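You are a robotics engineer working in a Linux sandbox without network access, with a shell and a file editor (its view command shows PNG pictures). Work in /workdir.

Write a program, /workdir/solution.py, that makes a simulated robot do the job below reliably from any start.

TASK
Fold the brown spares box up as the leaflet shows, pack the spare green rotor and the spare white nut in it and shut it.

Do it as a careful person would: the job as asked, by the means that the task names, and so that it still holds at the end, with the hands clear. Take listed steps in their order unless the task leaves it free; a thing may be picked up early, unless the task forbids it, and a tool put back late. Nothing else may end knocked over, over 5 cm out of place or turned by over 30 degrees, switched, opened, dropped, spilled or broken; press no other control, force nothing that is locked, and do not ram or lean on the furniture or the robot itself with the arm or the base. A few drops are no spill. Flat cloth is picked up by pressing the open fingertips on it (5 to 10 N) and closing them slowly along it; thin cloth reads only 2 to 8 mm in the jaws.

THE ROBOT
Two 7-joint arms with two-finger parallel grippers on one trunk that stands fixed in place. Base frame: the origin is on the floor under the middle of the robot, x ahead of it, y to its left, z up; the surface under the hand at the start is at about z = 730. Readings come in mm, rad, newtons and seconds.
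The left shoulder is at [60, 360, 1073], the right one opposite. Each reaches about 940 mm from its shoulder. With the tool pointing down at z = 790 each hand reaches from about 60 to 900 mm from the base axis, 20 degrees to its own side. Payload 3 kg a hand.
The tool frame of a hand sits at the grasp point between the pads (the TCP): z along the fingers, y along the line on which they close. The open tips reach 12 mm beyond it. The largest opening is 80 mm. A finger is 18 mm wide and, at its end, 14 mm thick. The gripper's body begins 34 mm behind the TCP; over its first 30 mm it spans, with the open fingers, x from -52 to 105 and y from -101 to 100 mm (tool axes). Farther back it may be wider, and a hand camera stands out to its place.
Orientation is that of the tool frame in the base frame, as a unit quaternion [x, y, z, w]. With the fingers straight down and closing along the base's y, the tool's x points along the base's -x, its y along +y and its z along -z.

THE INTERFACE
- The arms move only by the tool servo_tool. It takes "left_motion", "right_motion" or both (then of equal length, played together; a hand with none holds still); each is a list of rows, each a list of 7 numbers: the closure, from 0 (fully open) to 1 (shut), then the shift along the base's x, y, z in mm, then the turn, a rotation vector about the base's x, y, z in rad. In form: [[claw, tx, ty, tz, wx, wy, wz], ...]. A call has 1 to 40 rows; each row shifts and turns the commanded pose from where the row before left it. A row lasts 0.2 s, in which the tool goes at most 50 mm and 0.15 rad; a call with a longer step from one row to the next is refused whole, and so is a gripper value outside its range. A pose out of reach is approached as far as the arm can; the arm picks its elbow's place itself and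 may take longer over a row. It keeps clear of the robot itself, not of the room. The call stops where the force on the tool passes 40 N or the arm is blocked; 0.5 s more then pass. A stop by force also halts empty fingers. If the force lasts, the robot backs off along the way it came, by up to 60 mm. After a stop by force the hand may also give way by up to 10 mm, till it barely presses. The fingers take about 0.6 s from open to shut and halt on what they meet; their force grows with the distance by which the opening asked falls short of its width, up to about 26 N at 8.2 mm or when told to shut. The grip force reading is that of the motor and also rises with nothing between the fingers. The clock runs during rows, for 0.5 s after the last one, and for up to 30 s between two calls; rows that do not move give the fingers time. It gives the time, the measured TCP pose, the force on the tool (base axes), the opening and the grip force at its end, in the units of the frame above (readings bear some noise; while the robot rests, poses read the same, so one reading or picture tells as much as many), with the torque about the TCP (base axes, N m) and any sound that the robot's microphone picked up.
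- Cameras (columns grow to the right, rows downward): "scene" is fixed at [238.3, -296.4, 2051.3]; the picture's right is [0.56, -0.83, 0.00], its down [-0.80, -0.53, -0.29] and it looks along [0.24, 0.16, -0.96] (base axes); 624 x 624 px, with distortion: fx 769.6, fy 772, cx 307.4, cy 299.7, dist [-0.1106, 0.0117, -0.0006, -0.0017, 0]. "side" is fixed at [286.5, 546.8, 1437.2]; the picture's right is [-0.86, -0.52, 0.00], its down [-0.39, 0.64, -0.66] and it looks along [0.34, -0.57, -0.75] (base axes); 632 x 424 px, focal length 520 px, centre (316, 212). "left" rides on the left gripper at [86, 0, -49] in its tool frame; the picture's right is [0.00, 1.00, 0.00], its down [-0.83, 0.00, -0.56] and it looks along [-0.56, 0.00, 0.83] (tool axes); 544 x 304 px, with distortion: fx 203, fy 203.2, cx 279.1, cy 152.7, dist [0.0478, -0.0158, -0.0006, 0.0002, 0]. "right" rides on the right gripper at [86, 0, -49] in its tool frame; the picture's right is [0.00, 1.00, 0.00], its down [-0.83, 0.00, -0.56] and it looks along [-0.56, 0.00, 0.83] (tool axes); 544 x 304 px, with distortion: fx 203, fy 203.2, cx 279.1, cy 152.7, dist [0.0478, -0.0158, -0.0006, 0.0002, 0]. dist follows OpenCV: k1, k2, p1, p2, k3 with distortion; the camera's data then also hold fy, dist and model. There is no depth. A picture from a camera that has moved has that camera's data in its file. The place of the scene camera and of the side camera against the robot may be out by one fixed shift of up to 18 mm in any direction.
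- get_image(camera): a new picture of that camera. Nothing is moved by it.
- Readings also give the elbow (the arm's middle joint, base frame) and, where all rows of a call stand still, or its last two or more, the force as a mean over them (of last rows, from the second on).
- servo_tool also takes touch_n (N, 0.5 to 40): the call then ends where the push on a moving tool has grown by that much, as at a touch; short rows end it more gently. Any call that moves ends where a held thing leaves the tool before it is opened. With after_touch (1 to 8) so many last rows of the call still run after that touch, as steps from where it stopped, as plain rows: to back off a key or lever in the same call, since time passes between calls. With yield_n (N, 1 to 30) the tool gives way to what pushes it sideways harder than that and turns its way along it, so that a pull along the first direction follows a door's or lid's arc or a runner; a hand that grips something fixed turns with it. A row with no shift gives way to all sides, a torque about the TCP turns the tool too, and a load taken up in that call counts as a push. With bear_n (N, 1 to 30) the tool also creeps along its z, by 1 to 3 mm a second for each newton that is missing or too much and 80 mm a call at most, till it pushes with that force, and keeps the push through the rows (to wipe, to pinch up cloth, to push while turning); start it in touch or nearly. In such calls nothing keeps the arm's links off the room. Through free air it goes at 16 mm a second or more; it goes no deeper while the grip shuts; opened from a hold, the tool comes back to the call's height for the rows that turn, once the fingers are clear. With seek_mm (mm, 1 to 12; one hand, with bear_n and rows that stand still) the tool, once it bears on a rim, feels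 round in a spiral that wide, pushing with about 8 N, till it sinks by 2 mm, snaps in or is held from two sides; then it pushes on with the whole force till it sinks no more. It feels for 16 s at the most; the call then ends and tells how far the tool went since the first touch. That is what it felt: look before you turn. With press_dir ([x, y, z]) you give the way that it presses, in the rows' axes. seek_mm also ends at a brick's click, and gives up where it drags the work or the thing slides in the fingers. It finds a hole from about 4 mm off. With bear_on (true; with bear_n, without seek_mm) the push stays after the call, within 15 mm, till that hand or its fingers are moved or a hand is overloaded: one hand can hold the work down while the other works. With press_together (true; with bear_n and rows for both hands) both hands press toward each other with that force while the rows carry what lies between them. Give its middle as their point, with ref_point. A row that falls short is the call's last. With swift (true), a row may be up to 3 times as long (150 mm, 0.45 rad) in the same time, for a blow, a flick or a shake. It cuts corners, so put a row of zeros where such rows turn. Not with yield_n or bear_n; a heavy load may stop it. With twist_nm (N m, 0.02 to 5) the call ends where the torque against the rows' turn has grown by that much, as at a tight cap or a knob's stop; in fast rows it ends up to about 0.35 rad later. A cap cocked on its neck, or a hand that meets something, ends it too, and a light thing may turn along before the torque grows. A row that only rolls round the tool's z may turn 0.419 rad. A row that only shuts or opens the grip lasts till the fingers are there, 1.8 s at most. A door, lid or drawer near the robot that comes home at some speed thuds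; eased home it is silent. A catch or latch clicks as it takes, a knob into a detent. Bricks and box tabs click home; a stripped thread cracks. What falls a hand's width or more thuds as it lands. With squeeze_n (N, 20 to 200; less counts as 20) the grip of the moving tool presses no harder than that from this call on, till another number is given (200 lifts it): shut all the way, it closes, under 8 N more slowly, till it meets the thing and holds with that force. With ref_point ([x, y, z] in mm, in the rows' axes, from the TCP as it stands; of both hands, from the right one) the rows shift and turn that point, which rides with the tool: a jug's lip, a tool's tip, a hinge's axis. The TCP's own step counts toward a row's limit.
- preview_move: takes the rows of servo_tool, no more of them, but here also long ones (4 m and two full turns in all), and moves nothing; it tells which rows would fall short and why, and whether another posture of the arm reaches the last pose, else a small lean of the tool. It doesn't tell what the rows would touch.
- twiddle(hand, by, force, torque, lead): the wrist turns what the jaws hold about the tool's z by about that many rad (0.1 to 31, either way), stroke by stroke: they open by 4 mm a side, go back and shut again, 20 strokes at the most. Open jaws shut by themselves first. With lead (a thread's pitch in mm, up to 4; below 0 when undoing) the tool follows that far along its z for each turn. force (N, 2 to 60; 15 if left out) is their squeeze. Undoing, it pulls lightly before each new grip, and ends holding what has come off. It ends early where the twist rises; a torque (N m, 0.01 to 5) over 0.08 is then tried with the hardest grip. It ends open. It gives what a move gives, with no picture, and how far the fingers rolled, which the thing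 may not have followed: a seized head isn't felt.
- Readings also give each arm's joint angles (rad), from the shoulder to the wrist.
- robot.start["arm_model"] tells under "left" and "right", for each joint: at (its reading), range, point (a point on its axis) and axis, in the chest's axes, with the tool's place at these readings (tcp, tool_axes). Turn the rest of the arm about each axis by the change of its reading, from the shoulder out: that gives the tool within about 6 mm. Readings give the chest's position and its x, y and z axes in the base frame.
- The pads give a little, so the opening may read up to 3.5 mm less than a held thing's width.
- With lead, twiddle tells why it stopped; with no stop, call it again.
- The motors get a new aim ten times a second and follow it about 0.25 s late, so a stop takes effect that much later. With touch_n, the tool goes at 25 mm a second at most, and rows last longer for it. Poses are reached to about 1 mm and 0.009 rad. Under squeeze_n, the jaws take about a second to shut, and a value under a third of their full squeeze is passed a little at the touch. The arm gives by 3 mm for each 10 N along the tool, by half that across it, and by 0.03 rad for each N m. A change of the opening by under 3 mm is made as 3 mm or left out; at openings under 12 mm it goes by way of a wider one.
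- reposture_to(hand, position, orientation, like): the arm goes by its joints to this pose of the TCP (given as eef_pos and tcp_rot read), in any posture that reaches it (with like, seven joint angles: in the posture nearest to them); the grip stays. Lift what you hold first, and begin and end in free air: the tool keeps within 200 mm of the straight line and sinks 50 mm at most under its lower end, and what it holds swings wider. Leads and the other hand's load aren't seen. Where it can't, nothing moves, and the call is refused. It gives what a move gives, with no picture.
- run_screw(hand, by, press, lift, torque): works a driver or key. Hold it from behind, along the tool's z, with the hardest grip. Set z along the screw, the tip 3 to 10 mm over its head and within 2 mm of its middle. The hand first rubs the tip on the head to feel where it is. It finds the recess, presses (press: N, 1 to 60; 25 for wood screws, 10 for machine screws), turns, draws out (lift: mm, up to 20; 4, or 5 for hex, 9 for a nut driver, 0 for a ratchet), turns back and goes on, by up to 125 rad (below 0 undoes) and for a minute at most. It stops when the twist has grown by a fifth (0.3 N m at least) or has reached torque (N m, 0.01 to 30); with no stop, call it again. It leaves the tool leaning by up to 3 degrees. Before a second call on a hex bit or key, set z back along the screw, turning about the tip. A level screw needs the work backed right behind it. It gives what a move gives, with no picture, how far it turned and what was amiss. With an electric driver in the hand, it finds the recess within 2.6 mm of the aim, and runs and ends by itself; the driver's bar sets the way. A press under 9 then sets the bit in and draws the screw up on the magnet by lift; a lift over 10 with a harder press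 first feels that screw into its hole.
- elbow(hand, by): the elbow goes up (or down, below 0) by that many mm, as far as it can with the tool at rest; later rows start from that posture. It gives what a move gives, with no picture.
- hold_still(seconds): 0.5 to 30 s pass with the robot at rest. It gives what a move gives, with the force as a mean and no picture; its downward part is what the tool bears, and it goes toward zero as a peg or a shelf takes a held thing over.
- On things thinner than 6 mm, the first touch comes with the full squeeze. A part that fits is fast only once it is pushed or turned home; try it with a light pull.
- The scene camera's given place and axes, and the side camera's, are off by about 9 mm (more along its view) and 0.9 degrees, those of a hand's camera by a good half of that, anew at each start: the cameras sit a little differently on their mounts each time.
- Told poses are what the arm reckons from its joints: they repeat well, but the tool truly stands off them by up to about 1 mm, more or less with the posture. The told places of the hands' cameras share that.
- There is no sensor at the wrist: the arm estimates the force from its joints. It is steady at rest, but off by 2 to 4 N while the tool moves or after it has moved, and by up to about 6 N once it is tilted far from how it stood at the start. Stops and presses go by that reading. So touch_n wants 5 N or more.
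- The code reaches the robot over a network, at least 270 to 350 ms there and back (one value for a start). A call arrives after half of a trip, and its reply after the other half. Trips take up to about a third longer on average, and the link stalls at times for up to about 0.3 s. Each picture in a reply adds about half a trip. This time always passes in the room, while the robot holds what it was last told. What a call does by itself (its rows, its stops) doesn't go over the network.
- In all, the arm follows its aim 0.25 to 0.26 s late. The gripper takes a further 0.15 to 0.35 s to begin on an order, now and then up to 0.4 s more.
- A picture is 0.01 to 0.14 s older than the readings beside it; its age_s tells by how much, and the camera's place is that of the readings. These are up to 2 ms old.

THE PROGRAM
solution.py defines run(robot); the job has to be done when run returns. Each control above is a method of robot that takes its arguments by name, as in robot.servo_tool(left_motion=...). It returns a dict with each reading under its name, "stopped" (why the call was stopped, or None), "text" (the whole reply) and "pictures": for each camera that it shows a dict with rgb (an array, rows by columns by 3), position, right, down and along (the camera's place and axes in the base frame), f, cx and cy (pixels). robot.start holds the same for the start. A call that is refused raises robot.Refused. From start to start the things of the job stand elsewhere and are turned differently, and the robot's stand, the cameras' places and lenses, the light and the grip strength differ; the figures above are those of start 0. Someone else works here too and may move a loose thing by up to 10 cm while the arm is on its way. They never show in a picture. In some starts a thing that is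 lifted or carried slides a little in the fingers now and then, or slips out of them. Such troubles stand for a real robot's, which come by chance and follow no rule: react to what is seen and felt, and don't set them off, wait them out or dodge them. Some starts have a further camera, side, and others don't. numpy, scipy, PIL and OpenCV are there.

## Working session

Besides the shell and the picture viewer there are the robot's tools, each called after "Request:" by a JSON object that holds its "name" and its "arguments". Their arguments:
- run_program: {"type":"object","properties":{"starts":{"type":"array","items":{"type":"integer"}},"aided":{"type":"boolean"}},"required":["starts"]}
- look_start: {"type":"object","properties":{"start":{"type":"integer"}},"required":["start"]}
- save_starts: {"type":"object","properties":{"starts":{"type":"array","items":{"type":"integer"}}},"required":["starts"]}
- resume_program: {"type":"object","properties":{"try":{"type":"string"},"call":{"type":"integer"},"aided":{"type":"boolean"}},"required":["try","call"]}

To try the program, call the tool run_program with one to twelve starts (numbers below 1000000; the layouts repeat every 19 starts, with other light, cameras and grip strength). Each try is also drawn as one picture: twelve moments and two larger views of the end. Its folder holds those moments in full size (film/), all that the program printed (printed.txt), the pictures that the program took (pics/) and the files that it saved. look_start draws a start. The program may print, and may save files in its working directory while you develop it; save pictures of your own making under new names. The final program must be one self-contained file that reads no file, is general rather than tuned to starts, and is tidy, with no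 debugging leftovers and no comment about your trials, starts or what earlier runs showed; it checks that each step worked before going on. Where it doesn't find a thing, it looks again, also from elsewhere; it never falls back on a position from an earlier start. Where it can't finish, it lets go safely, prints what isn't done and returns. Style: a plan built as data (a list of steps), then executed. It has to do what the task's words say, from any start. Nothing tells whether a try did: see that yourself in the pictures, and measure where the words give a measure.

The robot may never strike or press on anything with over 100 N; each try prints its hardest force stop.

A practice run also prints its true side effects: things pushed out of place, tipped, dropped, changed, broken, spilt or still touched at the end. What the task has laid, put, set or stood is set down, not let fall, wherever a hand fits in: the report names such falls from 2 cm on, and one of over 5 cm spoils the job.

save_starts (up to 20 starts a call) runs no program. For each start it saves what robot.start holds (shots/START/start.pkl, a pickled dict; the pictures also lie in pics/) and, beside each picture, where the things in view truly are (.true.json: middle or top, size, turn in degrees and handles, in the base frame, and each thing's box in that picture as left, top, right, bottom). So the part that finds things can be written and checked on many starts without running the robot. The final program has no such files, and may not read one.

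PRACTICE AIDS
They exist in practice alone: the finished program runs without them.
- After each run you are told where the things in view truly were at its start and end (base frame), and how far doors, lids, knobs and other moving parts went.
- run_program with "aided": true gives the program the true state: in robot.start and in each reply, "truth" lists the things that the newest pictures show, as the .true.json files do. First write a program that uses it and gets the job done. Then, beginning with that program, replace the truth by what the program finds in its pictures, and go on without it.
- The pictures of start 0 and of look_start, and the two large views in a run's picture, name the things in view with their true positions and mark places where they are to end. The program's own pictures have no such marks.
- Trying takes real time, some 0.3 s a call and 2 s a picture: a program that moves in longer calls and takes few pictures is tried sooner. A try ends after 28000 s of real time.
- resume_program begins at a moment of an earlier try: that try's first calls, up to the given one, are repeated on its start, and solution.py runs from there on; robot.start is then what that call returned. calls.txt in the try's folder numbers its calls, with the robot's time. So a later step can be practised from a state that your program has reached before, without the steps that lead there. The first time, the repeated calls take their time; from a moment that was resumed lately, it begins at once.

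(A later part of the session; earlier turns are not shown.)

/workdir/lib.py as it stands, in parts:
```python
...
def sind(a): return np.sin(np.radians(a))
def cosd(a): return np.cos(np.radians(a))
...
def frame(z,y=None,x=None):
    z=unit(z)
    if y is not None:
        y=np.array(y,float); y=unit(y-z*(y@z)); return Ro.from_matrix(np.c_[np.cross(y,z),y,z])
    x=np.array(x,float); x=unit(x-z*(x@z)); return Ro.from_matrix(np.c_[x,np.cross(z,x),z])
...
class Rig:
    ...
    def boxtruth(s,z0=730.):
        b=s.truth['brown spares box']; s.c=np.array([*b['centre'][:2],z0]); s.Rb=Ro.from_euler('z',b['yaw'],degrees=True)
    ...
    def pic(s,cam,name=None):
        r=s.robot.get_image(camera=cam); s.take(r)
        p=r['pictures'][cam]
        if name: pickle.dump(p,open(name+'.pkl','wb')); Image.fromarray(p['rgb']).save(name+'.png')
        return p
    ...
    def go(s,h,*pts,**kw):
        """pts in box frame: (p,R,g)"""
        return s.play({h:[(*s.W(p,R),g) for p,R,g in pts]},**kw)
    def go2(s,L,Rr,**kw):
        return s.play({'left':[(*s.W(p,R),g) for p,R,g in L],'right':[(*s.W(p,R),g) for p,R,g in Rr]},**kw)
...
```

View /workdir/my/leafs.png

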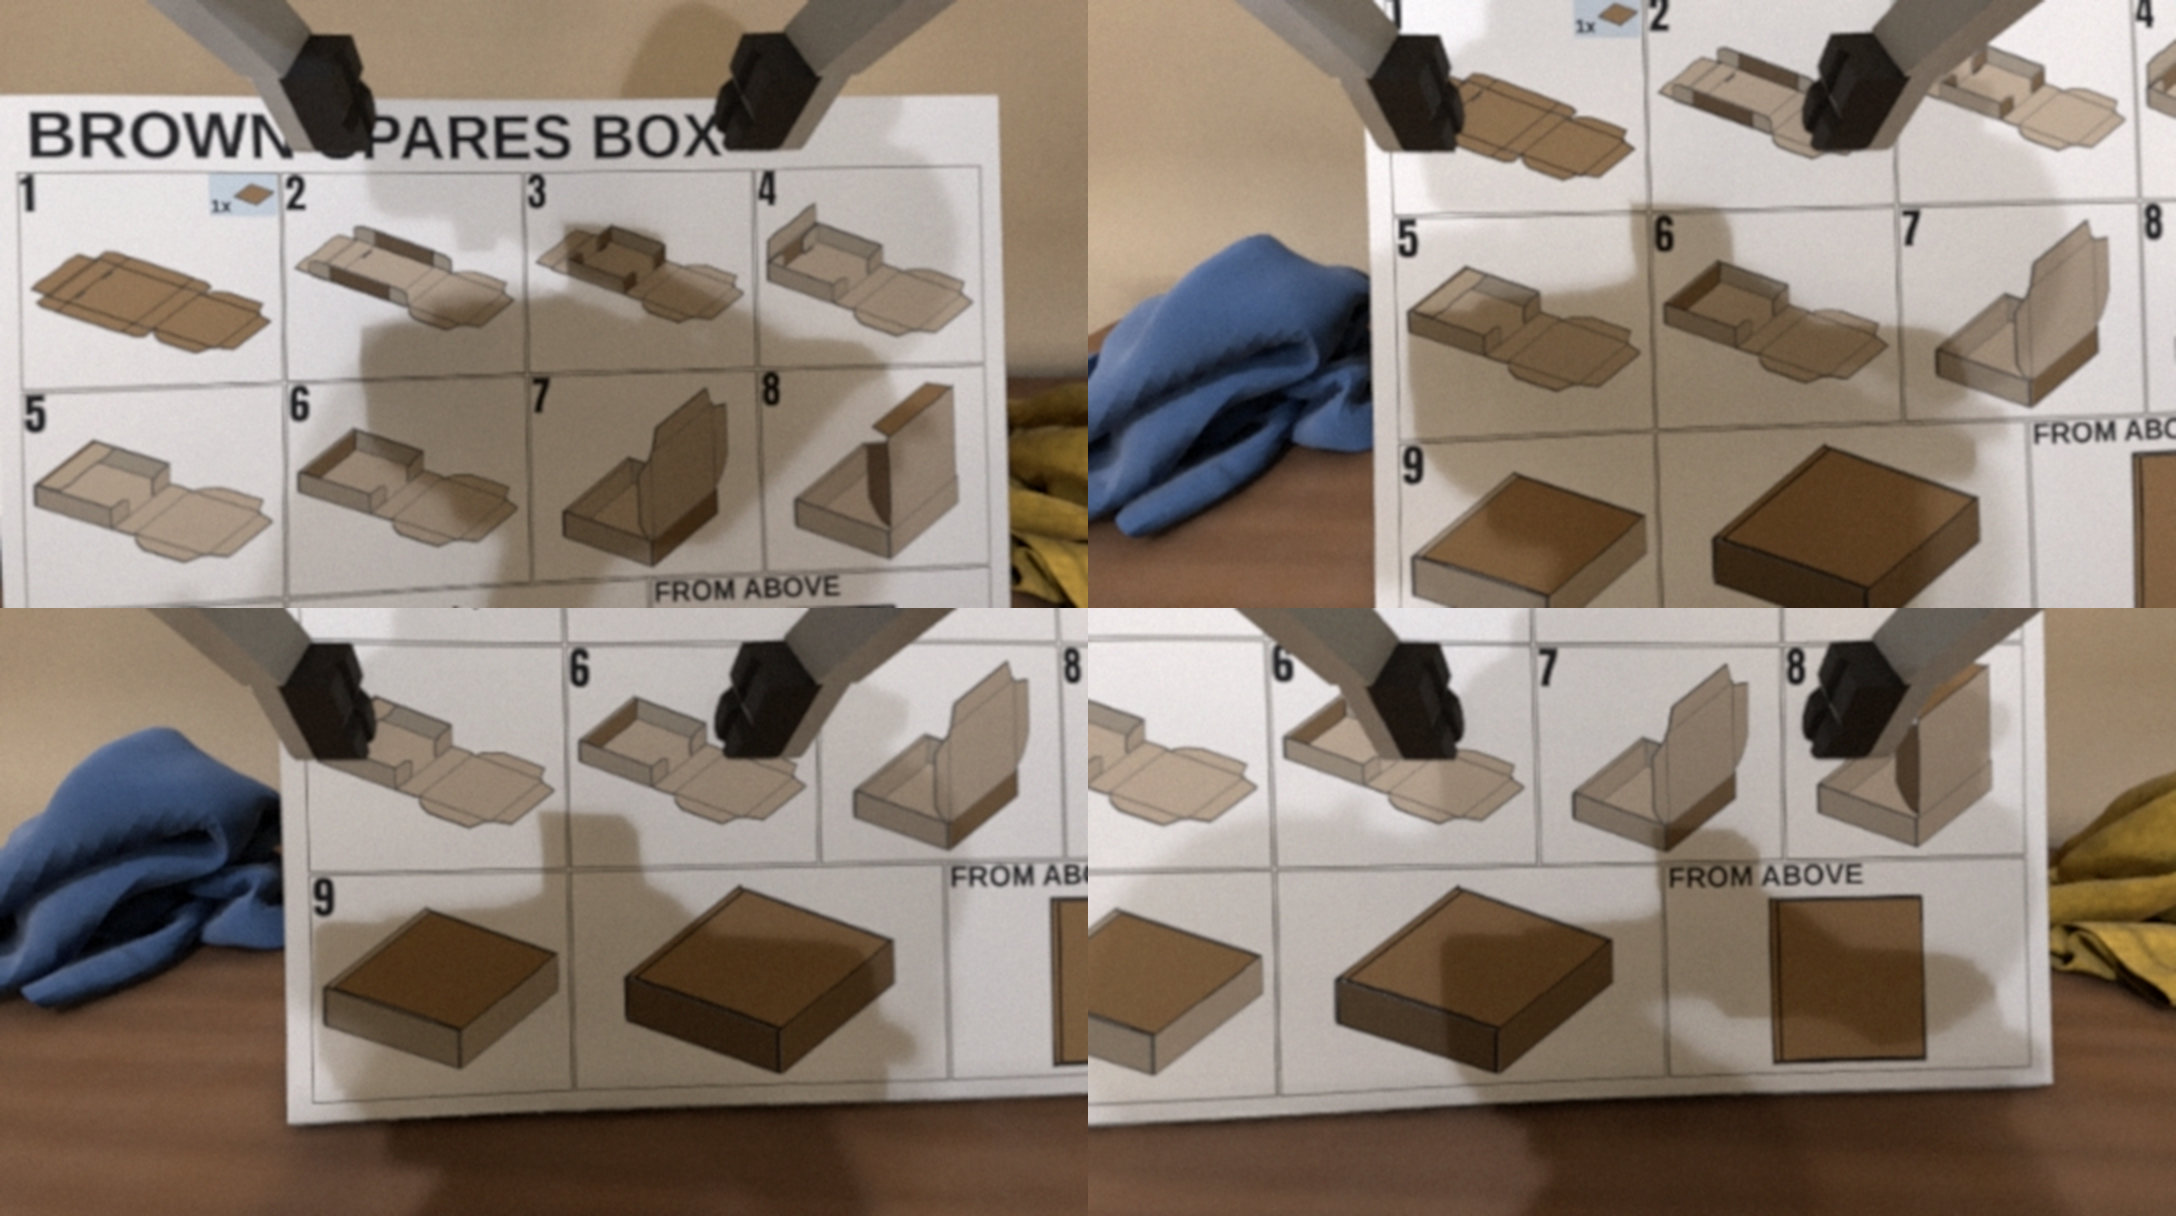

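View /workdir/runs/016_start0/film.png

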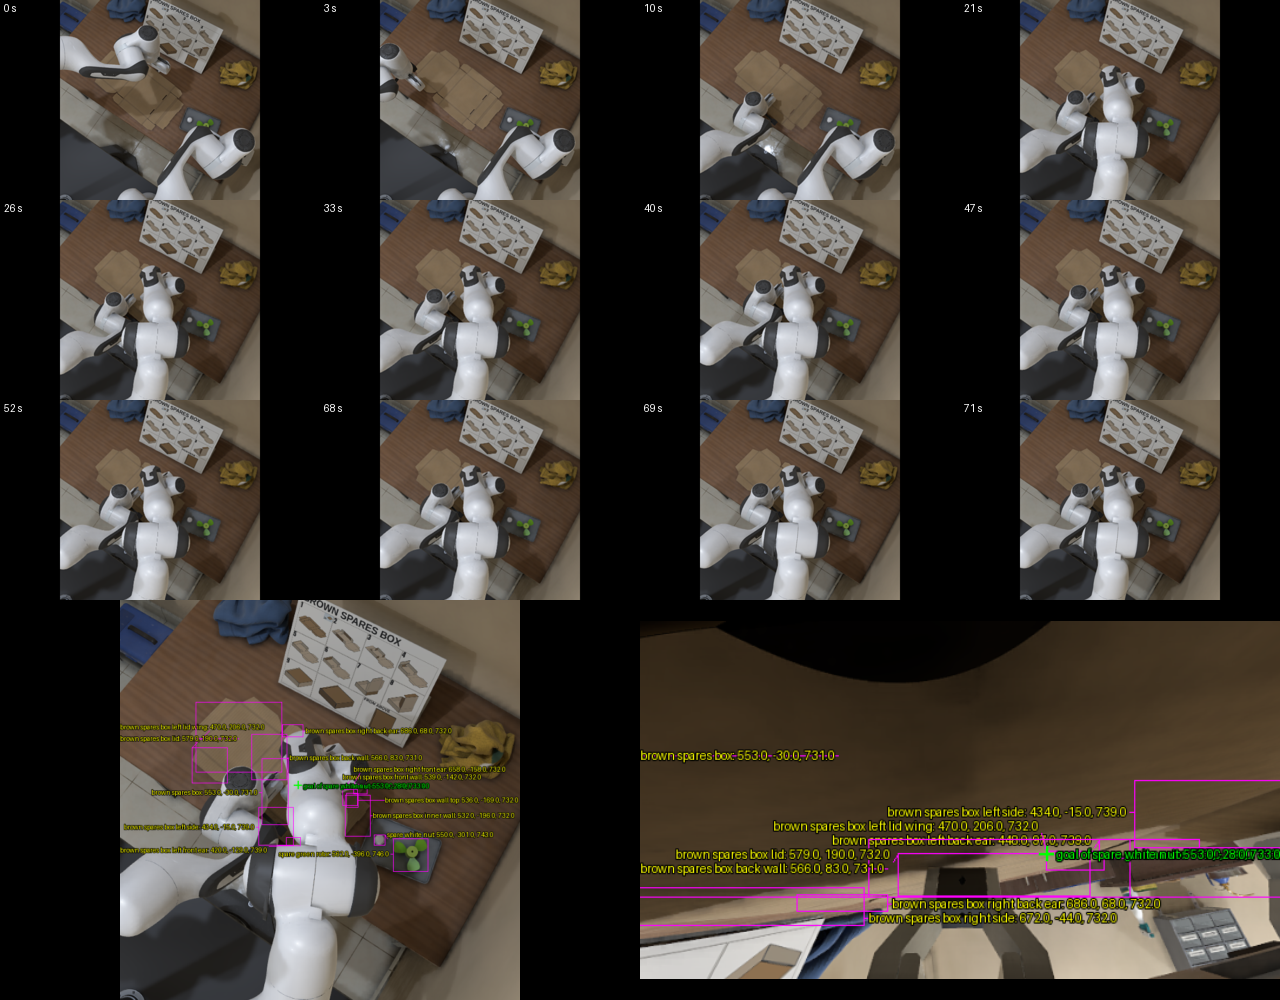

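```bash
cd /workdir; python3 -c "
import pickle,numpy as np
np.set_printoptions(precision=3,suppress=True,linewidth=200)
s=pickle.load(open('shots/0/start.pkl','rb'))
print(s.keys())
for h in ('left','right'):
    m=s['arm_model'][h]
    print(h,m if not isinstance(m,dict) else {k:v for k,v in m.items()})
for n in range(19):
    s=pickle.load(open(f'shots/{n}/start.pkl','rb'))
    print(n,s['left_eef_pos'],s['right_eef_pos'],s['left_joint angles'],s['chest position'] if 'chest position' in s else '', list(s['pictures']))
"; cat my/tab.py; python3 my/tab.py
```

```text
dict_keys(['stopped', 'text', 't', 'left_eef_pos', 'left_tcp_rot', 'left_force', 'left_ft_torque', 'left_gripper_width', 'left_finger_force', 'left_joint angles', 'left_elbow', 'right_eef_pos', 'right_tcp_rot', 'right_force', 'right_ft_torque', 'right_gripper_width', 'right_finger_force', 'right_joint angles', 'right_elbow', 'chest position', 'chest axes', 'pictures', 'arm_model'])
left {'at': [0.48956, 0.45344, 0.11397, 1.67604, -0.05847, 1.01735, 0.62169], 'range': [[-2.86234, 2.86234], [-1.72788, 1.72788], [-2.86234, 2.86234], [0.10472, 3.03687], [-2.86234, 2.86234], [-0.57596, 3.12414], [-3.64774, 2.07694]], 'point': [[60.0, 360.0, 0.0], [60.0, 360.0, 0.0], [182.2, 294.9, 284.1], [242.8, 252.0, 248.1], [545.9, 40.2, 115.7], [545.9, 40.2, 115.7], [617.2, -11.0, 8.5]], 'axis': [[0.0, 0.0, -1.0], [0.4702, 0.8826, 0.0], [-0.3867, 0.206, -0.8989], [0.5573, 0.8288, -0.0498], [-0.6901, 0.4957, 0.5273], [0.5833, 0.8122, -0.0001], [0.0016, -0.001, 1.0]], 'slides': [False, False, False, False, False, False, False], 'tcp': [617.0, -10.9, -91.5], 'tool_axes': [[-1.0, 0.0012, 0.0016], [0.0012, 1.0, 0.001], [-0.0016, 0.001, -1.0]]}
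right {'at': [-0.28484, -0.42743, 0.00506, 2.56528, 0.00297, 1.00479, -0.28292], 'range': [[-2.86234, 2.86234], [-1.72788, 1.72788], [-2.86234, 2.86234], [0.10472, 3.03687], [-2.86234, 2.86234], [-0.57596, 3.12414], [-3.64774, 2.07694]], 'point': [[60.0, -360.0, 0.0], [60.0, -360.0, 0.0], [-65.7, -323.2, 287.6], [6.5, -343.9, 321.8], [360.2, -446.0, 185.1], [360.2, -446.0, 185.1], [444.7, -470.4, 78.0]], 'axis': [[0.0, 0.0, 1.0], [0.281, 0.9597, 0.0], [-0.3978, 0.1165, 0.9101], [0.2766, 0.961, -0.0021], [0.8103, -0.2344, -0.5371], [0.2781, 0.9605, 0.0005], [-0.0008, 0.0007, -1.0]], 'slides': [False, False, False, False, False, False, False], 'tcp': [444.6, -470.3, -22.0], 'tool_axes': [[-1.0, -0.0011, 0.0008], [-0.0011, 1.0, 0.0007], [-0.0008, 0.0007, -1.0]]}
0 [617.0, -10.6, 981.5] [444.8, -470.2, 1051.1] [0.489, 0.454, 0.113, 1.676, -0.059, 1.018, 0.621] [-0.1, -0.0, 1073.0] ['scene', 'right', 'left', 'side']
1 [663.9, 33.4, 1029.0] [454.3, -405.1, 969.0] [0.438, 0.463, 0.072, 1.534, -0.035, 1.147, 0.517] [-0.0, 0.1, 1072.8] ['scene', 'right', 'left', 'side']
2 [479.0, 73.0, 1004.2] [458.5, -269.8, 980.4] [0.524, -0.035, 0.075, 2.295, 0.005, 0.881, 0.595] [-0.1, 0.1, 1073.0] ['scene', 'right', 'left', 'side']
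3 [686.2, 129.3, 1016.5] [468.3, -296.2, 1049.3] [0.293, 0.408, 0.07, 1.649, -0.031, 1.082, 0.372] [-0.0, 0.1, 1073.1] ['scene', 'right', 'left', 'side']
4 [633.1, 145.9, 1003.2] [426.8, -309.4, 1044.8] [0.271, 0.257, 0.093, 1.913, -0.028, 0.972, 0.382] [-0.0, 0.1, 1073.0] ['scene', 'right', 'left', 'side']
5 [542.8, 40.2, 1050.0] [518.1, -422.6, 1003.8] [0.457, 0.113, 0.131, 1.983, -0.017, 1.047, 0.599] [0.1, -0.1, 1073.0] ['scene', 'right', 'left', 'side']
6 [617.9, 225.2, 1014.9] [585.4, -283.8, 990.1] [0.145, 0.136, 0.094, 2.049, -0.016, 0.956, 0.246] [-0.0, 0.0, 1073.1] ['scene', 'right', 'left', 'side']
7 [482.7, 49.0, 1006.9] [555.2, -378.2, 1052.9] [0.513, 0.007, 0.122, 2.234, -0.002, 0.899, 0.637] [0.0, 0.2, 1073.1] ['scene', 'right', 'left', 'side']
8 [576.8, 141.8, 1028.1] [525.1, -307.5, 1021.4] [0.312, 0.084, 0.089, 2.08, -0.009, 0.979, 0.405] [0.0, 0.2, 1073.0] ['scene', 'right', 'left', 'side']
9 [644.9, 26.1, 979.2] [445.2, -336.8, 1039.5] [0.501, 0.468, 0.021, 1.658, -0.012, 1.018, 0.525] [0.1, 0.2, 1073.2] ['scene', 'right', 'left', 'side']
10 [483.8, -36.1, 978.4] [332.9, -449.8, 1007.0] [0.672, 0.201, 0.082, 2.061, -0.021, 0.88, 0.768] [-0.2, -0.1, 1073.2] ['scene', 'right', 'left', 'side']
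11 [573.0, 96.5, 1063.4] [495.4, -258.7, 1027.9] [0.421, 0.093, 0.056, 1.972, -0.005, 1.077, 0.478] [0.1, 0.0, 1073.2] ['scene', 'right', 'left', 'side']
12 [539.1, 14.1, 1033.6] [422.1, -405.3, 1017.7] [0.518, 0.164, 0.112, 1.96, -0.021, 1.019, 0.642] [0.0, 0.1, 1072.9] ['scene', 'right', 'left', 'side']
13 [632.0, 20.4, 1019.9] [447.8, -500.2, 988.0] [0.463, 0.401, 0.086, 1.653, -0.038, 1.089, 0.56] [-0.1, -0.0, 1073.1] ['scene', 'right', 'left', 'side']
14 [479.2, 74.5, 1011.4] [471.7, -389.4, 1022.9] [0.52, -0.049, 0.079, 2.292, 0.005, 0.897, 0.593] [-0.1, 0.1, 1073.0] ['scene', 'right', 'left', 'side']
15 [650.0, 120.0, 966.4] [395.3, -396.0, 1047.7] [0.314, 0.375, 0.079, 1.838, -0.037, 0.93, 0.408] [0.0, -0.0, 1073.0] ['scene', 'right', 'left', 'side']
16 [482.4, 49.0, 989.3] [508.4, -391.5, 1057.7] [0.538, 0.035, 0.098, 2.251, -0.003, 0.86, 0.641] [-0.1, -0.0, 1073.2] ['scene', 'right', 'left', 'side']
17 [480.6, 66.0, 973.6] [455.2, -368.9, 1002.2] [0.532, 0.028, 0.077, 2.307, -0.003, 0.806, 0.613] [-0.1, -0.1, 1073.0] ['scene', 'right', 'left', 'side']
18 [482.9, 47.5, 994.5] [413.4, -435.2, 1071.0] [0.517, 0.028, 0.122, 2.244, -0.005, 0.869, 0.641] [0.0, 0.0, 1072.9] ['scene', 'right', 'left', 'side']
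import json,glob,pickle,numpy as np
for i in range(19):
    T={}
    for f in glob.glob(f'shots/{i}/pics/*.true.json'):
        d=json.load(open(f))
        if i==0 and 'scene' in f: print([k for k in d], {k:v for k,v in d.items() if k!='things'})
        for t in d['things']: T[t['name']]=t
    s=pickle.load(open(f'shots/{i}/start.pkl','rb'))
    b=T['brown spares box']
    print(i,b['centre'],b['size'],b['yaw'],'| rotor',T.get('spare green rotor',{}).get('centre'),T.get('spare green rotor',{}).get('size'),T.get('spare green rotor',{}).get('yaw'),'nut',T.get('spare white nut',{}).get('centre'),T.get('spare white nut',{}).get('size'),'leaf',T.get('spares box leaflet',{}).get('centre'),T.get('spares box leaflet',{}).get('yaw'), list(s['pictures']), s['left_eef_pos'], s['right_eef_pos'], s['chest position'])
    if i in (7,6):
        a=np.radians(b['yaw']);R=np.array([[np.cos(a),np.sin(a),0],[-np.sin(a),np.cos(a),0],[0,0,1]])
        for n,t in T.items():
            if 'pivot' in t:
                f=lambda p:np.round(R@(np.array(p)-b['centre']),1)
                print('   ',n,f(t['centre']),'piv',f(t['pivot']),'ax',np.round(R@np.array(t['axis']),2),[f(h) for h in t.get('handles',[])],t['now'],t['shut_open'])
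            else: print('   ',t)
['time_s', 'things'] {'time_s': 0.0}
0 [541.0, -29.0, 731.0] [193.0, 178.0, 3.0] -7.0 | rotor [562.0, -396.0, 746.0] [86.0, 94.0, 24.0] -139.0 nut [550.0, -301.0, 743.0] [28.0, 28.0, 18.0] leaf [903.0, -4.0, 863.0] -87.0 ['scene', 'right', 'left', 'side'] [617.0, -10.6, 981.5] [444.8, -470.2, 1051.1] [-0.1, -0.0, 1073.0]
1 [505.0, -36.0, 731.0] [193.0, 178.0, 3.0] -20.0 | rotor [533.0, -379.0, 746.0] [86.0, 94.0, 24.0] 158.0 nut [612.0, -324.0, 743.0] [28.0, 28.0, 18.0] leaf [915.0, 24.0, 863.0] -88.0 ['scene', 'right', 'left', 'side'] [663.9, 33.4, 1029.0] [454.3, -405.1, 969.0] [-0.0, 0.1, 1072.8]
2 [535.0, -1.0, 731.0] [193.0, 178.0, 3.0] 5.0 | rotor [594.0, -282.0, 746.0] [86.0, 94.0, 24.0] -38.0 nut [504.0, -313.0, 743.0] [28.0, 28.0, 18.0] leaf None None ['scene', 'right', 'left', 'side'] [479.0, 73.0, 1004.2] [458.5, -269.8, 980.4] [-0.1, 0.1, 1073.0]
3 [588.0, -5.0, 731.0] [193.0, 178.0, 3.0] 2.0 | rotor [538.0, -287.0, 746.0] [86.0, 94.0, 24.0] 46.0 nut [558.0, -381.0, 743.0] [28.0, 28.0, 18.0] leaf [969.0, 38.0, 863.0] -84.0 ['scene', 'right', 'left', 'side'] [686.2, 129.3, 1016.5] [468.3, -296.2, 1049.3] [-0.0, 0.1, 1073.1]
4 [476.0, 54.0, 731.0] [193.0, 178.0, 3.0] -15.0 | rotor [496.0, -352.0, 746.0] [86.0, 94.0, 24.0] -2.0 nut [441.0, -430.0, 743.0] [28.0, 28.0, 18.0] leaf [798.0, -57.0, 863.0] -90.0 ['scene', 'right', 'left', 'side'] [633.1, 145.9, 1003.2] [426.8, -309.4, 1044.8] [-0.0, 0.1, 1073.0]
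5 [422.0, -3.0, 731.0] [193.0, 178.0, 3.0] -21.0 | rotor [435.0, -359.0, 746.0] [86.0, 94.0, 24.0] 50.0 nut [461.0, -451.0, 743.0] [28.0, 28.0, 18.0] leaf [800.0, -19.0, 863.0] -82.0 ['scene', 'right', 'left', 'side'] [542.8, 40.2, 1050.0] [518.1, -422.6, 1003.8] [0.1, -0.1, 1073.0]
6 [511.0, 91.0, 731.0] [193.0, 178.0, 3.0] -6.0 | rotor [403.0, -259.0, 746.0] [86.0, 94.0, 24.0] 165.0 nut [475.0, -195.0, 743.0] [28.0, 28.0, 18.0] leaf [798.0, -10.0, 863.0] -102.0 ['scene', 'right', 'left', 'side'] [617.9, 225.2, 1014.9] [585.4, -283.8, 990.1] [-0.0, 0.0, 1073.1]
    {'name': 'brown spares box', 'centre': [511.0, 91.0, 731.0], 'size': [193.0, 178.0, 3.0], 'yaw': -6.0, 'tilt': 0, 'foot_top_z': [730.0, 733.0], 'box': [91, -9, 238, 80]}
    {'name': 'spare green rotor', 'centre': [403.0, -259.0, 746.0], 'size': [86.0, 94.0, 24.0], 'yaw': 165.0, 'tilt': 0, 'foot_top_z': [734.0, 758.0]}
    {'name': 'brown spares box inside', 'top': [511.0, 93.0, 733.0], 'size': [166.0, 141.0], 'yaw': -6.0}
    {'name': 'spare white nut', 'centre': [475.0, -195.0, 743.0], 'size': [28.0, 28.0, 18.0], 'yaw': 135.0, 'tilt': 0, 'foot_top_z': [734.0, 752.0]}
    brown spares box right back ear [119.8 113.1   0. ] piv [120.7  86.1   0. ] ax [1. 0. 0.] [array([115.6, 133.8,   0. ])] 0.0 [90.0, 0.0]
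    brown spares box right lid wing [110.1 224.7   0. ] piv [ 91.3 221.8   0. ] ax [ 0. -1.  0.] [array([123. , 236.1,   0. ])] 0.0 [90.0, 0.0]
    brown spares box back wall [ -0.9 113.5   0. ] piv [-0.4 89.5  0. ] ax [1. 0. 0.] [] -0.0 [90.0, 0.0]
    {'name': 'grey tray', 'centre': [431.0, -239.0, 735.0], 'size': [130.0, 200.0, 10.0], 'yaw': 135.0, 'tilt': 0, 'foot_top_z': [730.0, 740.0]}
    brown spares box lid [ -1.2 222.1   0. ] piv [ -0.4 137.7   0. ] ax [1. 0. 0.] [] 0.0 [90.0, 0.0]
    brown spares box right side [120.6   0.6   0. ] piv [96.5  0.1  0. ] ax [ 0. -1.  0.] [] 0.0 [90.0, 0.0]
    {'name': 'yellow t-shirt', 'centre': [829.0, -353.0, 765.0], 'corners': [[727.0, -289.0, 738.0], [791.0, -438.0, 740.0], [938.0, -421.0, 734.0], [857.0, -253.0, 736.0]], 'top_z': 858.0, 'own_corners': [[910.0, -358.0, 732.0], [834.0, -376.0, 731.0], [813.0, -255.0, 731.0], [890.0, -426.0, 733.0]], 'lies_open': 0.17, 'neck': [737.0, -300.0, 732.0]}
    brown spares box inner wall [   0.4 -166.9    0. ] piv [   0.  -143.8    0. ] ax [-1. -0.  0.] [array([ 1.00e-01, -1.83e+02,  0.00e+00])] -0.0 [90.0, 0.0]
    brown spares box lid flap [ -0.9 324.7   0. ] piv [ -0.9 305.6   0. ] ax [1. 0. 0.] [array([ -1.3, 337.7,   0. ])] 0.0 [90.0, 0.0]
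    {'name': 'spares box leaflet', 'centre': [798.0, -10.0, 863.0], 'size': [420.0, 193.0, 265.0], 'yaw': -102.0, 'tilt': 0, 'foot_top_z': [730.0, 995.0], 'box': [-5, 106, 269, 312]}
    brown spares box left back ear [-121.5  112.9    0. ] piv [-121.6   85.8    0. ] ax [1. 0. 0.] [array([-111.5,  133.1,    0. ])] 0.0 [90.0, 0.0]
    brown spares box left lid wing [-111.1  224.6    0. ] piv [-92.7 221.5   0. ] ax [-0.  1.  0.] [array([-124.3,  235.3,    0. ])] 0.0 [90.0, 0.0]
7 [641.0, -5.0, 731.0] [193.0, 178.0, 3.0] 3.0 | rotor [570.0, -367.0, 746.0] [86.0, 94.0, 24.0] 75.0 nut [633.0, -439.0, 743.0] [28.0, 28.0, 18.0] leaf None None ['scene', 'right', 'left', 'side'] [482.7, 49.0, 1006.9] [555.2, -378.2, 1052.9] [0.0, 0.2, 1073.1]
    {'name': 'brown spares box', 'centre': [641.0, -5.0, 731.0], 'size': [193.0, 178.0, 3.0], 'yaw': 3.0, 'tilt': 0, 'foot_top_z': [730.0, 733.0], 'box': [192, 113, 296, 198]}
    {'name': 'spare green rotor', 'centre': [570.0, -367.0, 746.0], 'size': [86.0, 94.0, 24.0], 'yaw': 75.0, 'tilt': 0, 'foot_top_z': [734.0, 758.0], 'box': [-5, 102, 64, 153]}
    {'name': 'brown spares box inside', 'top': [641.0, -3.0, 733.0], 'size': [166.0, 141.0], 'yaw': 3.0}
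    {'name': 'spare white nut', 'centre': [633.0, -439.0, 743.0], 'size': [28.0, 28.0, 18.0], 'yaw': 45.0, 'tilt': 0, 'foot_top_z': [734.0, 752.0], 'box': [3, 153, 29, 170]}
    brown spares box left back ear [-121.3  111.5    0. ] piv [-121.7   84.5    0. ] ax [1.   0.01 0.  ] [array([-112.2,  132.1,    0. ])] 0.0 [90.0, 0.0]
    brown spares box left side [-121.2   -0.7    0. ] piv [-97.2  -0.9   0. ] ax [-0.01  1.    0.  ] [] 0.0 [90.0, 0.0]
    brown spares box back wall [ -1.1 113.2   0. ] piv [-1.3 89.2  0. ] ax [1.   0.01 0.  ] [] -0.0 [90.0, 0.0]
    brown spares box left lid wing [-112.5  223.2    0. ] piv [-93.6 221.2   0. ] ax [-0.01  1.    0.  ] [array([-125.9,  234.9,    0. ])] 0.0 [90.0, 0.0]
    {'name': 'grey tray', 'centre': [590.0, -395.0, 735.0], 'size': [130.0, 200.0, 10.0], 'yaw': 45.0, 'tilt': 0, 'foot_top_z': [730.0, 740.0], 'box': [-5, 75, 86, 188]}
    brown spares box left front ear [-120.2 -115.9    0. ] piv [-120.7  -86.8    0. ] ax [-1.   -0.01  0.  ] [array([-110.4, -138.4,    0. ])] -0.0 [90.0, 0.0]
    brown spares box lid [ -2.4 221.4   0. ] piv [ -1.8 137.3   0. ] ax [1.   0.01 0.  ] [] 0.0 [90.0, 0.0]
    brown spares box front wall [ 1.000e-01 -1.132e+02  0.000e+00] piv [  0.3 -89.1   0. ] ax [-1.   -0.01  0.  ] [] -0.0 [90.0, 0.0]
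    brown spares box wall top [   0.7 -140.2    0. ] piv [   0.8 -137.2    0. ] ax [-1.   -0.01  0.  ] [] -0.0 [90.0, 0.0]
    brown spares box inner wall [   1.2 -167.3    0. ] piv [   0.5 -144.2    0. ] ax [-1.   -0.01  0.  ] [array([   1.4, -183.3,    0. ])] 0.0 [90.0, 0.0]
    brown spares box right back ear [119.1 113.9   0. ] piv [120.7  86.8   0. ] ax [1.   0.01 0.  ] [array([115.2, 134.2,   0. ])] 0.0 [90.0, 0.0]
    brown spares box right side [120.2   0.7   0. ] piv [96.2  1.   0. ] ax [ 0.01 -1.    0.  ] [] 0.0 [90.0, 0.0]
8 [498.0, 40.0, 731.0] [193.0, 178.0, 3.0] -12.0 | rotor [566.0, -328.0, 746.0] [86.0, 94.0, 24.0] 169.0 nut [634.0, -260.0, 743.0] [28.0, 28.0, 18.0] leaf None None ['scene', 'right', 'left', 'side'] [576.8, 141.8, 1028.1] [525.1, -307.5, 1021.4] [0.0, 0.2, 1073.0]
9 [467.0, 1.0, 731.0] [193.0, 178.0, 3.0] 24.0 | rotor [490.0, -362.0, 746.0] [86.0, 94.0, 24.0] -95.0 nut [415.0, -302.0, 743.0] [28.0, 28.0, 18.0] leaf [854.0, 51.0, 863.0] -99.0 ['scene', 'right', 'left', 'side'] [644.9, 26.1, 979.2] [445.2, -336.8, 1039.5] [0.1, 0.2, 1073.2]
10 [409.0, -62.0, 731.0] [193.0, 178.0, 3.0] -19.0 | rotor [390.0, -334.0, 746.0] [86.0, 94.0, 24.0] 105.0 nut [481.0, -363.0, 743.0] [28.0, 28.0, 18.0] leaf None None ['scene', 'right', 'left', 'side'] [483.8, -36.1, 978.4] [332.9, -449.8, 1007.0] [-0.2, -0.1, 1073.2]
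11 [611.0, 74.0, 731.0] [193.0, 178.0, 3.0] -8.0 | rotor [586.0, -297.0, 746.0] [86.0, 94.0, 24.0] 19.0 nut [562.0, -389.0, 743.0] [28.0, 28.0, 18.0] leaf None None ['scene', 'right', 'left', 'side'] [573.0, 96.5, 1063.4] [495.4, -258.7, 1027.9] [0.1, 0.0, 1073.2]
12 [526.0, -3.0, 731.0] [193.0, 178.0, 3.0] -4.0 | rotor [609.0, -348.0, 746.0] [86.0, 94.0, 24.0] 41.0 nut [623.0, -443.0, 743.0] [28.0, 28.0, 18.0] leaf None None ['scene', 'right', 'left', 'side'] [539.1, 14.1, 1033.6] [422.1, -405.3, 1017.7] [0.0, 0.1, 1072.9]
13 [591.0, -103.0, 731.0] [193.0, 178.0, 3.0] -16.0 | rotor [571.0, -460.0, 746.0] [86.0, 94.0, 24.0] -115.0 nut [521.0, -378.0, 743.0] [28.0, 28.0, 18.0] leaf None None ['scene', 'right', 'left', 'side'] [632.0, 20.4, 1019.9] [447.8, -500.2, 988.0] [-0.1, -0.0, 1073.1]
14 [500.0, 12.0, 731.0] [193.0, 178.0, 3.0] -13.0 | rotor [583.0, -353.0, 746.0] [86.0, 94.0, 24.0] -113.0 nut [530.0, -273.0, 743.0] [28.0, 28.0, 18.0] leaf None None ['scene', 'right', 'left', 'side'] [479.2, 74.5, 1011.4] [471.7, -389.4, 1022.9] [-0.1, 0.1, 1073.0]
15 [593.0, -70.0, 731.0] [193.0, 178.0, 3.0] -13.0 | rotor [511.0, -347.0, 746.0] [86.0, 94.0, 24.0] -64.0 nut [417.0, -334.0, 743.0] [28.0, 28.0, 18.0] leaf [919.0, -14.0, 863.0] -90.0 ['scene', 'right', 'left', 'side'] [650.0, 120.0, 966.4] [395.3, -396.0, 1047.7] [0.0, -0.0, 1073.0]
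16 [474.0, 76.0, 731.0] [193.0, 178.0, 3.0] 14.0 | rotor [504.0, -333.0, 746.0] [86.0, 94.0, 24.0] -25.0 nut [422.0, -383.0, 743.0] [28.0, 28.0, 18.0] leaf None None ['scene', 'right', 'left', 'side'] [482.4, 49.0, 989.3] [508.4, -391.5, 1057.7] [-0.1, -0.0, 1073.2]
17 [509.0, 46.0, 731.0] [193.0, 178.0, 3.0] -10.0 | rotor [492.0, -372.0, 746.0] [86.0, 94.0, 24.0] -103.0 nut [426.0, -302.0, 743.0] [28.0, 28.0, 18.0] leaf None None ['scene', 'right', 'left', 'side'] [480.6, 66.0, 973.6] [455.2, -368.9, 1002.2] [-0.1, -0.1, 1073.0]
18 [582.0, -29.0, 731.0] [193.0, 178.0, 3.0] 32.0 | rotor [496.0, -350.0, 746.0] [86.0, 94.0, 24.0] 123.0 nut [592.0, -351.0, 743.0] [28.0, 28.0, 18.0] leaf None None ['scene', 'right', 'left', 'side'] [482.9, 47.5, 994.5] [413.4, -435.2, 1071.0] [0.0, 0.0, 1072.9]
```

```bash
cd /workdir; cat > kin.py <<'E'
import numpy as np, pickle
from scipy.spatial.transform import Rotation as Ro
def rodr(a,t):
    K=np.array([[0,-a[2],a[1]],[a[2],0,-a[0]],[-a[1],a[0],0]])
    return np.eye(3)+np.sin(t)*K+(1-np.cos(t))*K@K
class Arm:
    def __init__(s,start,h):
        m=start['arm_model'][h]; c=np.array(start['chest position'])
        s.q0=np.array(m['at']); s.lim=np.array(m['range']); s.P=np.array(m['point'])+c
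        s.A=np.array(m['axis']); s.A/=np.linalg.norm(s.A,axis=1)[:,None]
        s.tcp=np.array(m['tcp'])+c; s.R0=Ro.from_matrix(np.array(m['tool_axes']).T).as_matrix()
    def fk(s,q):
        R=np.eye(3); t=np.zeros(3); P=[];A=[]
        for i in range(7):
            P.append(R@s.P[i]+t); A.append(R@s.A[i])
            Ri=rodr(s.A[i],q[i]-s.q0[i]); t=t+R@(s.P[i]-Ri@s.P[i]); R=R@Ri
        return R@s.tcp+t,R@s.R0,np.array(P),np.array(A)
    def jac(s,p,P,A): return np.r_[np.cross(A,p-P).T,A.T]
    def ik(s,p,R,q,n=60,qpref=None):
        q=np.array(q,float); W=np.r_[1,1,1,300,300,300.]
        for it in range(n):
            pc,Rc,P,A=s.fk(q)
            e=np.r_[p-pc,Ro.from_matrix(R@Rc.T).as_rotvec()]*W
            J=s.jac(pc,P,A)*W[:,None]
            mid=s.lim.mean(1); half=(s.lim[:,1]-s.lim[:,0])/2
            room=half-np.abs(q-mid)
            g=-np.sign(q-mid)*np.maximum(0,0.35-room)*0.6
            if qpref is not None: g=g+0.05*(qpref-q)*np.array([0,0,1,0,0,0,0])
            Ji=J.T@np.linalg.inv(J@J.T+25*np.eye(6))
            dq=Ji@e+(np.eye(7)-Ji@J)@g
            m=np.abs(dq).max()
            if m>0.3: dq*=0.3/m
            q=np.clip(q+dq,s.lim[:,0],s.lim[:,1])
            if np.linalg.norm(e)<0.3 and m<3e-3: break
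        return q,np.linalg.norm(e)
E
python3 -c "
from kin import *
np.set_printoptions(precision=2,suppress=True,linewidth=200)
s=pickle.load(open('shots/0/start.pkl','rb'))
A={h:Arm(s,h) for h in ('left','right')}
f=open('runs/016_start0/data.pkl','rb')
for i in range(9):
    r,c,t=pickle.load(f)
    for h in A:
        q=np.array(r[h+'_joint angles']); p,R,P,_=A[h].fk(q)
        if i in (0,1,4,8): print(h,q,p,p-r[h+'_eef_pos'],(Ro.from_matrix(R)*Ro.from_quat(r[h+'_tcp_rot']).inv()).as_rotvec(),P[3]-r[h+'_elbow'])
"
```

```text
left [ 0.4  -0.37  0.07  2.72  0.04  0.79  0.32] [402.71 188.71 979.86] [-0.09  0.11 -0.54] [0. 0. 0.] [-0.61  0.    0.41]
right [-0.28 -0.43  0.01  2.57  0.    1.   -0.28] [ 444.32 -469.92 1050.88] [-0.18  0.48 -0.22] [ 0.  0. -0.] [ 0.11  0.2  -0.13]
left [-1.17 -0.89  2.15  2.34  1.34  0.73  1.4 ] [379.01  21.22 756.18] [0.51 0.42 0.28] [ 0. -0.  0.] [0.27 0.04 0.35]
right [-0.28 -0.43  0.01  2.57  0.    1.   -0.28] [ 444.32 -469.92 1050.88] [-0.28  0.48 -0.22] [ 0. -0. -0.] [ 0.11  0.2  -0.13]
left [-1.2  -0.92  2.19  2.32  1.37  0.72  1.38] [380.78  20.55 742.79] [ 0.08  0.05 -0.61] [ 0.  0. -0.] [ 0.29 -0.1   0.51]
right [ 0.39  0.76  0.12  1.89  1.11  0.58 -1.89] [583.27 -18.65 747.17] [ 1.07 -0.35 -0.53] [ 0. -0. -0.] [-0.19 -0.16 -0.34]
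left [-1.21 -0.92  2.13  2.3   1.31  0.77  1.39] [399.64  18.6  761.07] [ 0.44  0.6  -0.43] [-0. -0.  0.] [ 0.48 -0.02 -0.17]
right [ 0.39  0.76  0.12  1.89  1.11  0.57 -1.9 ] [584.63 -19.1  747.11] [ 0.63 -0.9  -0.49] [-0. -0. -0.] [ 0.22 -0.35 -0.61]
```

```bash
cd /workdir; cat > solution.py <<'E'
import sys; sys.path.insert(0,'/workdir')
from lib import *
def run(robot):
    G=Rig(robot); G.boxtruth()
    D=[0,0,-1]
    R=frame(D,x=[-1,0,0])
    q=dict(quiet=True)
    G.go('left',([-165,200,250],R,1),**q)
    G.pic('scene')
    def PL(u,z,v=20): return ([-u-8.5,v,z+11.7],R,1)
    def PR(u,z,v=-20): return ([u+8.5,v,z+11.7],R,1)
    G.go2([PL(153,120),PL(153,10)],[PR(153,120),PR(153,10)],**q)
    G.go2([PL(153,-1.5)],[PR(153,-1.5)],step=4)
    G.go2([PL(153,-0.3)],[PR(153,-0.3)],step=4)
    for u in (143,139,136): G.go2([PL(u,-0.3)],[PR(u,-0.3)],step=2)
    def arc(A,dl=9): 
        pts=[(96.5+48.5*cosd(a)-dl,48.5*sind(a)) for a in A]
        return G.go2([PL(*p) for p in pts],[PR(*p) for p in pts],step=6,tag=f'a{A[-1]}')
    arc([3,6]); arc([10,15]); arc([20,25,30]); 
    G.pic('left'); G.pic('right')
    if G.truth['LS']['now']<5: return
    arc([35,40,45],6); arc([50,55,60],5)
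    for u,z in [(112,38),(105,34),(97,32),(90,32),(83,32),(78,32),(110,32)]:
        G.go2([PL(u,z)],[PR(u,z)],step=4,tag=f'u{u}')
    G.pic('scene');G.pic('side')
E
```

```text
(no output)
```

Request:
{"name": "run_program", "arguments": {"starts": [0], "aided": true}}

```text
start 0: the program ran to its end; ended at 20 s after 13 calls; force stops 0; side effects: none; picture: runs/017_start0/film.png
truly, at the start (base frame, mm): brown spares box middle [541.0, -29.0, 731.0], turned -7.0 degrees; spare green rotor middle [562.0, -396.0, 746.0], turned -139.0 degrees; brown spares box inside top [541.0, -27.0, 733.0], turned -7.0 degrees; spare white nut middle [550.0, -301.0, 743.0], turned -169.0 degrees; brown spares box right side middle [661.0, -43.0, 731.0], turned to 0.0 degrees (shut 90.0, open 0.0); brown spares box right back ear middle [674.0, 69.0, 731.0], turned to 0.0 degrees (shut 90.0, open 0.0); brown spares box back wall middle [554.0, 83.0, 731.0], turned to -0.0 degrees (shut 90.0, open 0.0); brown spares box right front ear middle [647.0, -157.0, 731.0], turned to -0.0 degrees (shut 90.0, open 0.0); brown spares box front wall middle [528.0, -142.0, 731.0], turned to -0.0 degrees (shut 90.0, open 0.0); brown spares box wall top middle [525.0, -169.0, 731.0], turned to -0.0 degrees (shut 90.0, open 0.0); brown spares box left side middle [421.0, -15.0, 731.0], turned to 0.0 degrees (shut 90.0, open 0.0); brown spares box right lid wing middle [677.0, 181.0, 731.0], turned to 0.0 degrees (shut 90.0, open 0.0); spares box leaflet middle [903.0, -4.0, 863.0], turned -87.0 degrees; brown spares box lid middle [567.0, 191.0, 731.0], turned to 0.0 degrees (shut 90.0, open 0.0); brown spares box inner wall middle [521.0, -196.0, 731.0],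 turned to 0.0 degrees (shut 90.0, open 0.0); brown spares box left back ear middle [435.0, 97.0, 731.0], turned to 0.0 degrees (shut 90.0, open 0.0)
truly, at the end (base frame, mm): brown spares box middle [535.0, -28.0, 732.0], turned -8.0 degrees; spare green rotor middle [562.0, -396.0, 746.0], turned -139.0 degrees; brown spares box inside top [535.0, -26.0, 733.0], turned -8.0 degrees; spare white nut middle [550.0, -301.0, 743.0], turned -169.0 degrees; brown spares box left side middle [415.0, -10.0, 732.0], turned to -0.1 degrees (shut 90.0, open 0.0); brown spares box right side middle [654.0, -45.0, 732.0], turned to 1.2 degrees (shut 90.0, open 0.0); brown spares box left back ear middle [432.0, 101.0, 732.0], turned to 0.2 degrees (shut 90.0, open 0.0); brown spares box right front ear middle [637.0, -159.0, 732.0], turned to -0.1 degrees (shut 90.0, open 0.0); brown spares box left front ear middle [399.0, -124.0, 732.0], turned to 1.2 degrees (shut 90.0, open 0.0); brown spares box right back ear middle [670.0, 67.0, 732.0], turned to -0.1 degrees (shut 90.0, open 0.0); brown spares box back wall middle [551.0, 84.0, 732.0], turned to -0.1 degrees (shut 90.0, open 0.0); brown spares box front wall middle [518.0, -140.0, 732.0], turned to 0.1 degrees (shut 90.0, open 0.0); brown spares box wall top middle [514.0, -167.0, 732.0], turned to 0.1 degrees (shut 90.0, open 0.0); brown spares box inner wall middle [510.0, -193.0, 732.0], turned to 0.1 degrees (shut 90.0, open 0.0); brown spares box left lid wing middle [457.0, 211.0, 732.0], turned to 0.3 degrees (shut 90.0, open 0.0); spares box leaflet middle [903.0, -4.0, 863.0], turned -87.0 degrees
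truly, parts that move: brown spares box right side turns from 90 (shut) to 0 (open) degrees: 0 at the start, 0 to 1.2 on the way, 1.2 at the end; brown spares box right back ear turns from 90 (shut) to 0 (open) degrees: 0 at the start, -0.1 to 0 on the way, -0.1 at the end; brown spares box back wall turns from 90 (shut) to 0 (open) degrees: -0 at the start, -1.5 to -0 on the way, -0.1 at the end; brown spares box right front ear turns from 90 (shut) to 0 (open) degrees: -0 at the start, -0.1 to -0 on the way, -0.1 at the end; brown spares box front wall turns from 90 (shut) to 0 (open) degrees: -0 at the start, -0 to 0.1 on the way, 0.1 at the end; brown spares box wall top turns from 90 (shut) to 0 (open) degrees: -0 at the start, -0 to 0.1 on the way, 0.1 at the end; brown spares box left side turns from 90 (shut) to 0 (open) degrees: 0 at the start, -0.1 to 0.2 on the way, -0.1 at the end; brown spares box right lid wing turns from 90 (shut) to 0 (open) degrees: 0 at the start, 0 to 0 on the way, 0 at the end
```

```bash
cd /workdir; C=300 my/L
```

```text
/workdir/runs/017_start0
[10]   L [-160.7   19.6   11.8] e[ 0.8 -0.4  1.6] F[-0.6  0.6  3.6] T[17 16 14] w0.0 f21 R [160.5 -20.6  11.9] e[-1.  -0.6  1.7] F[-1.  -2.6  1.9] T[-5 13 -1] w0.0 f18 |  box=[0 0 1] y-7 t0
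[11]   L [-160.7   19.5   11.8] e[ 0.8 -0.5  0.4] F[-0.1 -0.5  1.2] T[16 14 11] w0.0 f20 R [160.5 -20.6  11.9] e[-1.  -0.6  0.5] F[-0.1 -1.7  1.2] T[-2 10  0] w0.0 f17 |  box=[0 0 1] y-7 t0
[13]   L [-153.4   19.6   11.6] e[-1.9 -0.4  0.2] F[-10.5  -0.1   2.9] T[ 14 -20   6] w0.0 f20 R [153.1 -21.1  12.3] e[ 1.6 -1.1  0.9] F[ 5.6 -2.3 -0.8] T[19 -9 -2] w0.0 f17 |  box=[0 0 2] y-7 t0
[14]   L [-153.4   19.9   11.7] e[-5.9 -0.1  0.3] F[-19.9   0.8   3.8] T[ 13 -11   5] w0.0 f21 R [152.4 -23.2  12.4] e[ 4.9 -3.2  1. ] F[14.6 -2.2 -2.3] T[ -1 -20  -6] w0.0 f17 |  box=[ 0 -1  2] y-7 t0
[15]   L [-153.    19.8   11.7] e[-8.5 -0.2  0.3] F[-27.    0.2   7.8] T[15 -7  4] w0.0 f20 R [152.4 -25.3  13.7] e[ 7.9 -5.3  2.3] F[21.4 -2.5 -3.1] T[-10 -31  -8] w0.0 f18 |  box=[ 0 -2  2] y-8 t0
[16] a6  L [-152.8   21.8   13. ] e[-8.6  1.8 -3.8] F[-23.9   2.7  -0.8] T[8 5 0] w0.0 f20 R [152.1 -24.7  19.2] e[ 7.9 -4.7  2.4] F[21.3 -2.8 -3.3] T[  4 -35 -19] w0.0 f18 | BW=-0 box=[ 0 -1  6] y-8 t1
[18] a15  L [-152.8   20.7   20. ] e[-9.9  0.7 -4.3] F[-26.2   4.   -0.3] T[-1 19 -5] w0.0 f20 R [152.2 -25.1  27.4] e[ 9.4 -5.1  3.1] F[22.9 -3.3 -3.7] T[-18 -54  -7] w0.0 f18 | BW=-2 box=[ 0 -2 13] y-8 t1
[19] a30  L [-137.6   19.9   35.9] e[ 0.4 -0.1 -0.1] F[-1.6 -0.8  0.1] T[16 -2  2] w0.0 f20 R [136.4 -20.1  35.3] e[-1.6 -0.1 -0.7] F[ 1.  -0.3 -2.9] T[ -5  13 -16] w0.0 f17 | RS=1 LF=1 box=[-6  0  2] y-8 t0
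```

```bash
cd /workdir; python3 -c "
from PIL import Image
import glob
fs=sorted(glob.glob('runs/003_start0/grip*.png'))[:4]
im=Image.new('RGB',(1632,912))
for i,f in enumerate(fs): im.paste(Image.open(f).resize((816,456),Image.LANCZOS),((i%2)*816,(i//2)*456))
im.save('my/a.png')"; grep -n "grip" runs/003_start0/solution.py | head
```

```text
26:    G.pic('right','grip0')
28:    G.pic('right','grip1')
31:    G.pic('right','grip2')
33:    G.pic('right','grip3')
34:    G.pic('left','grip4')
```

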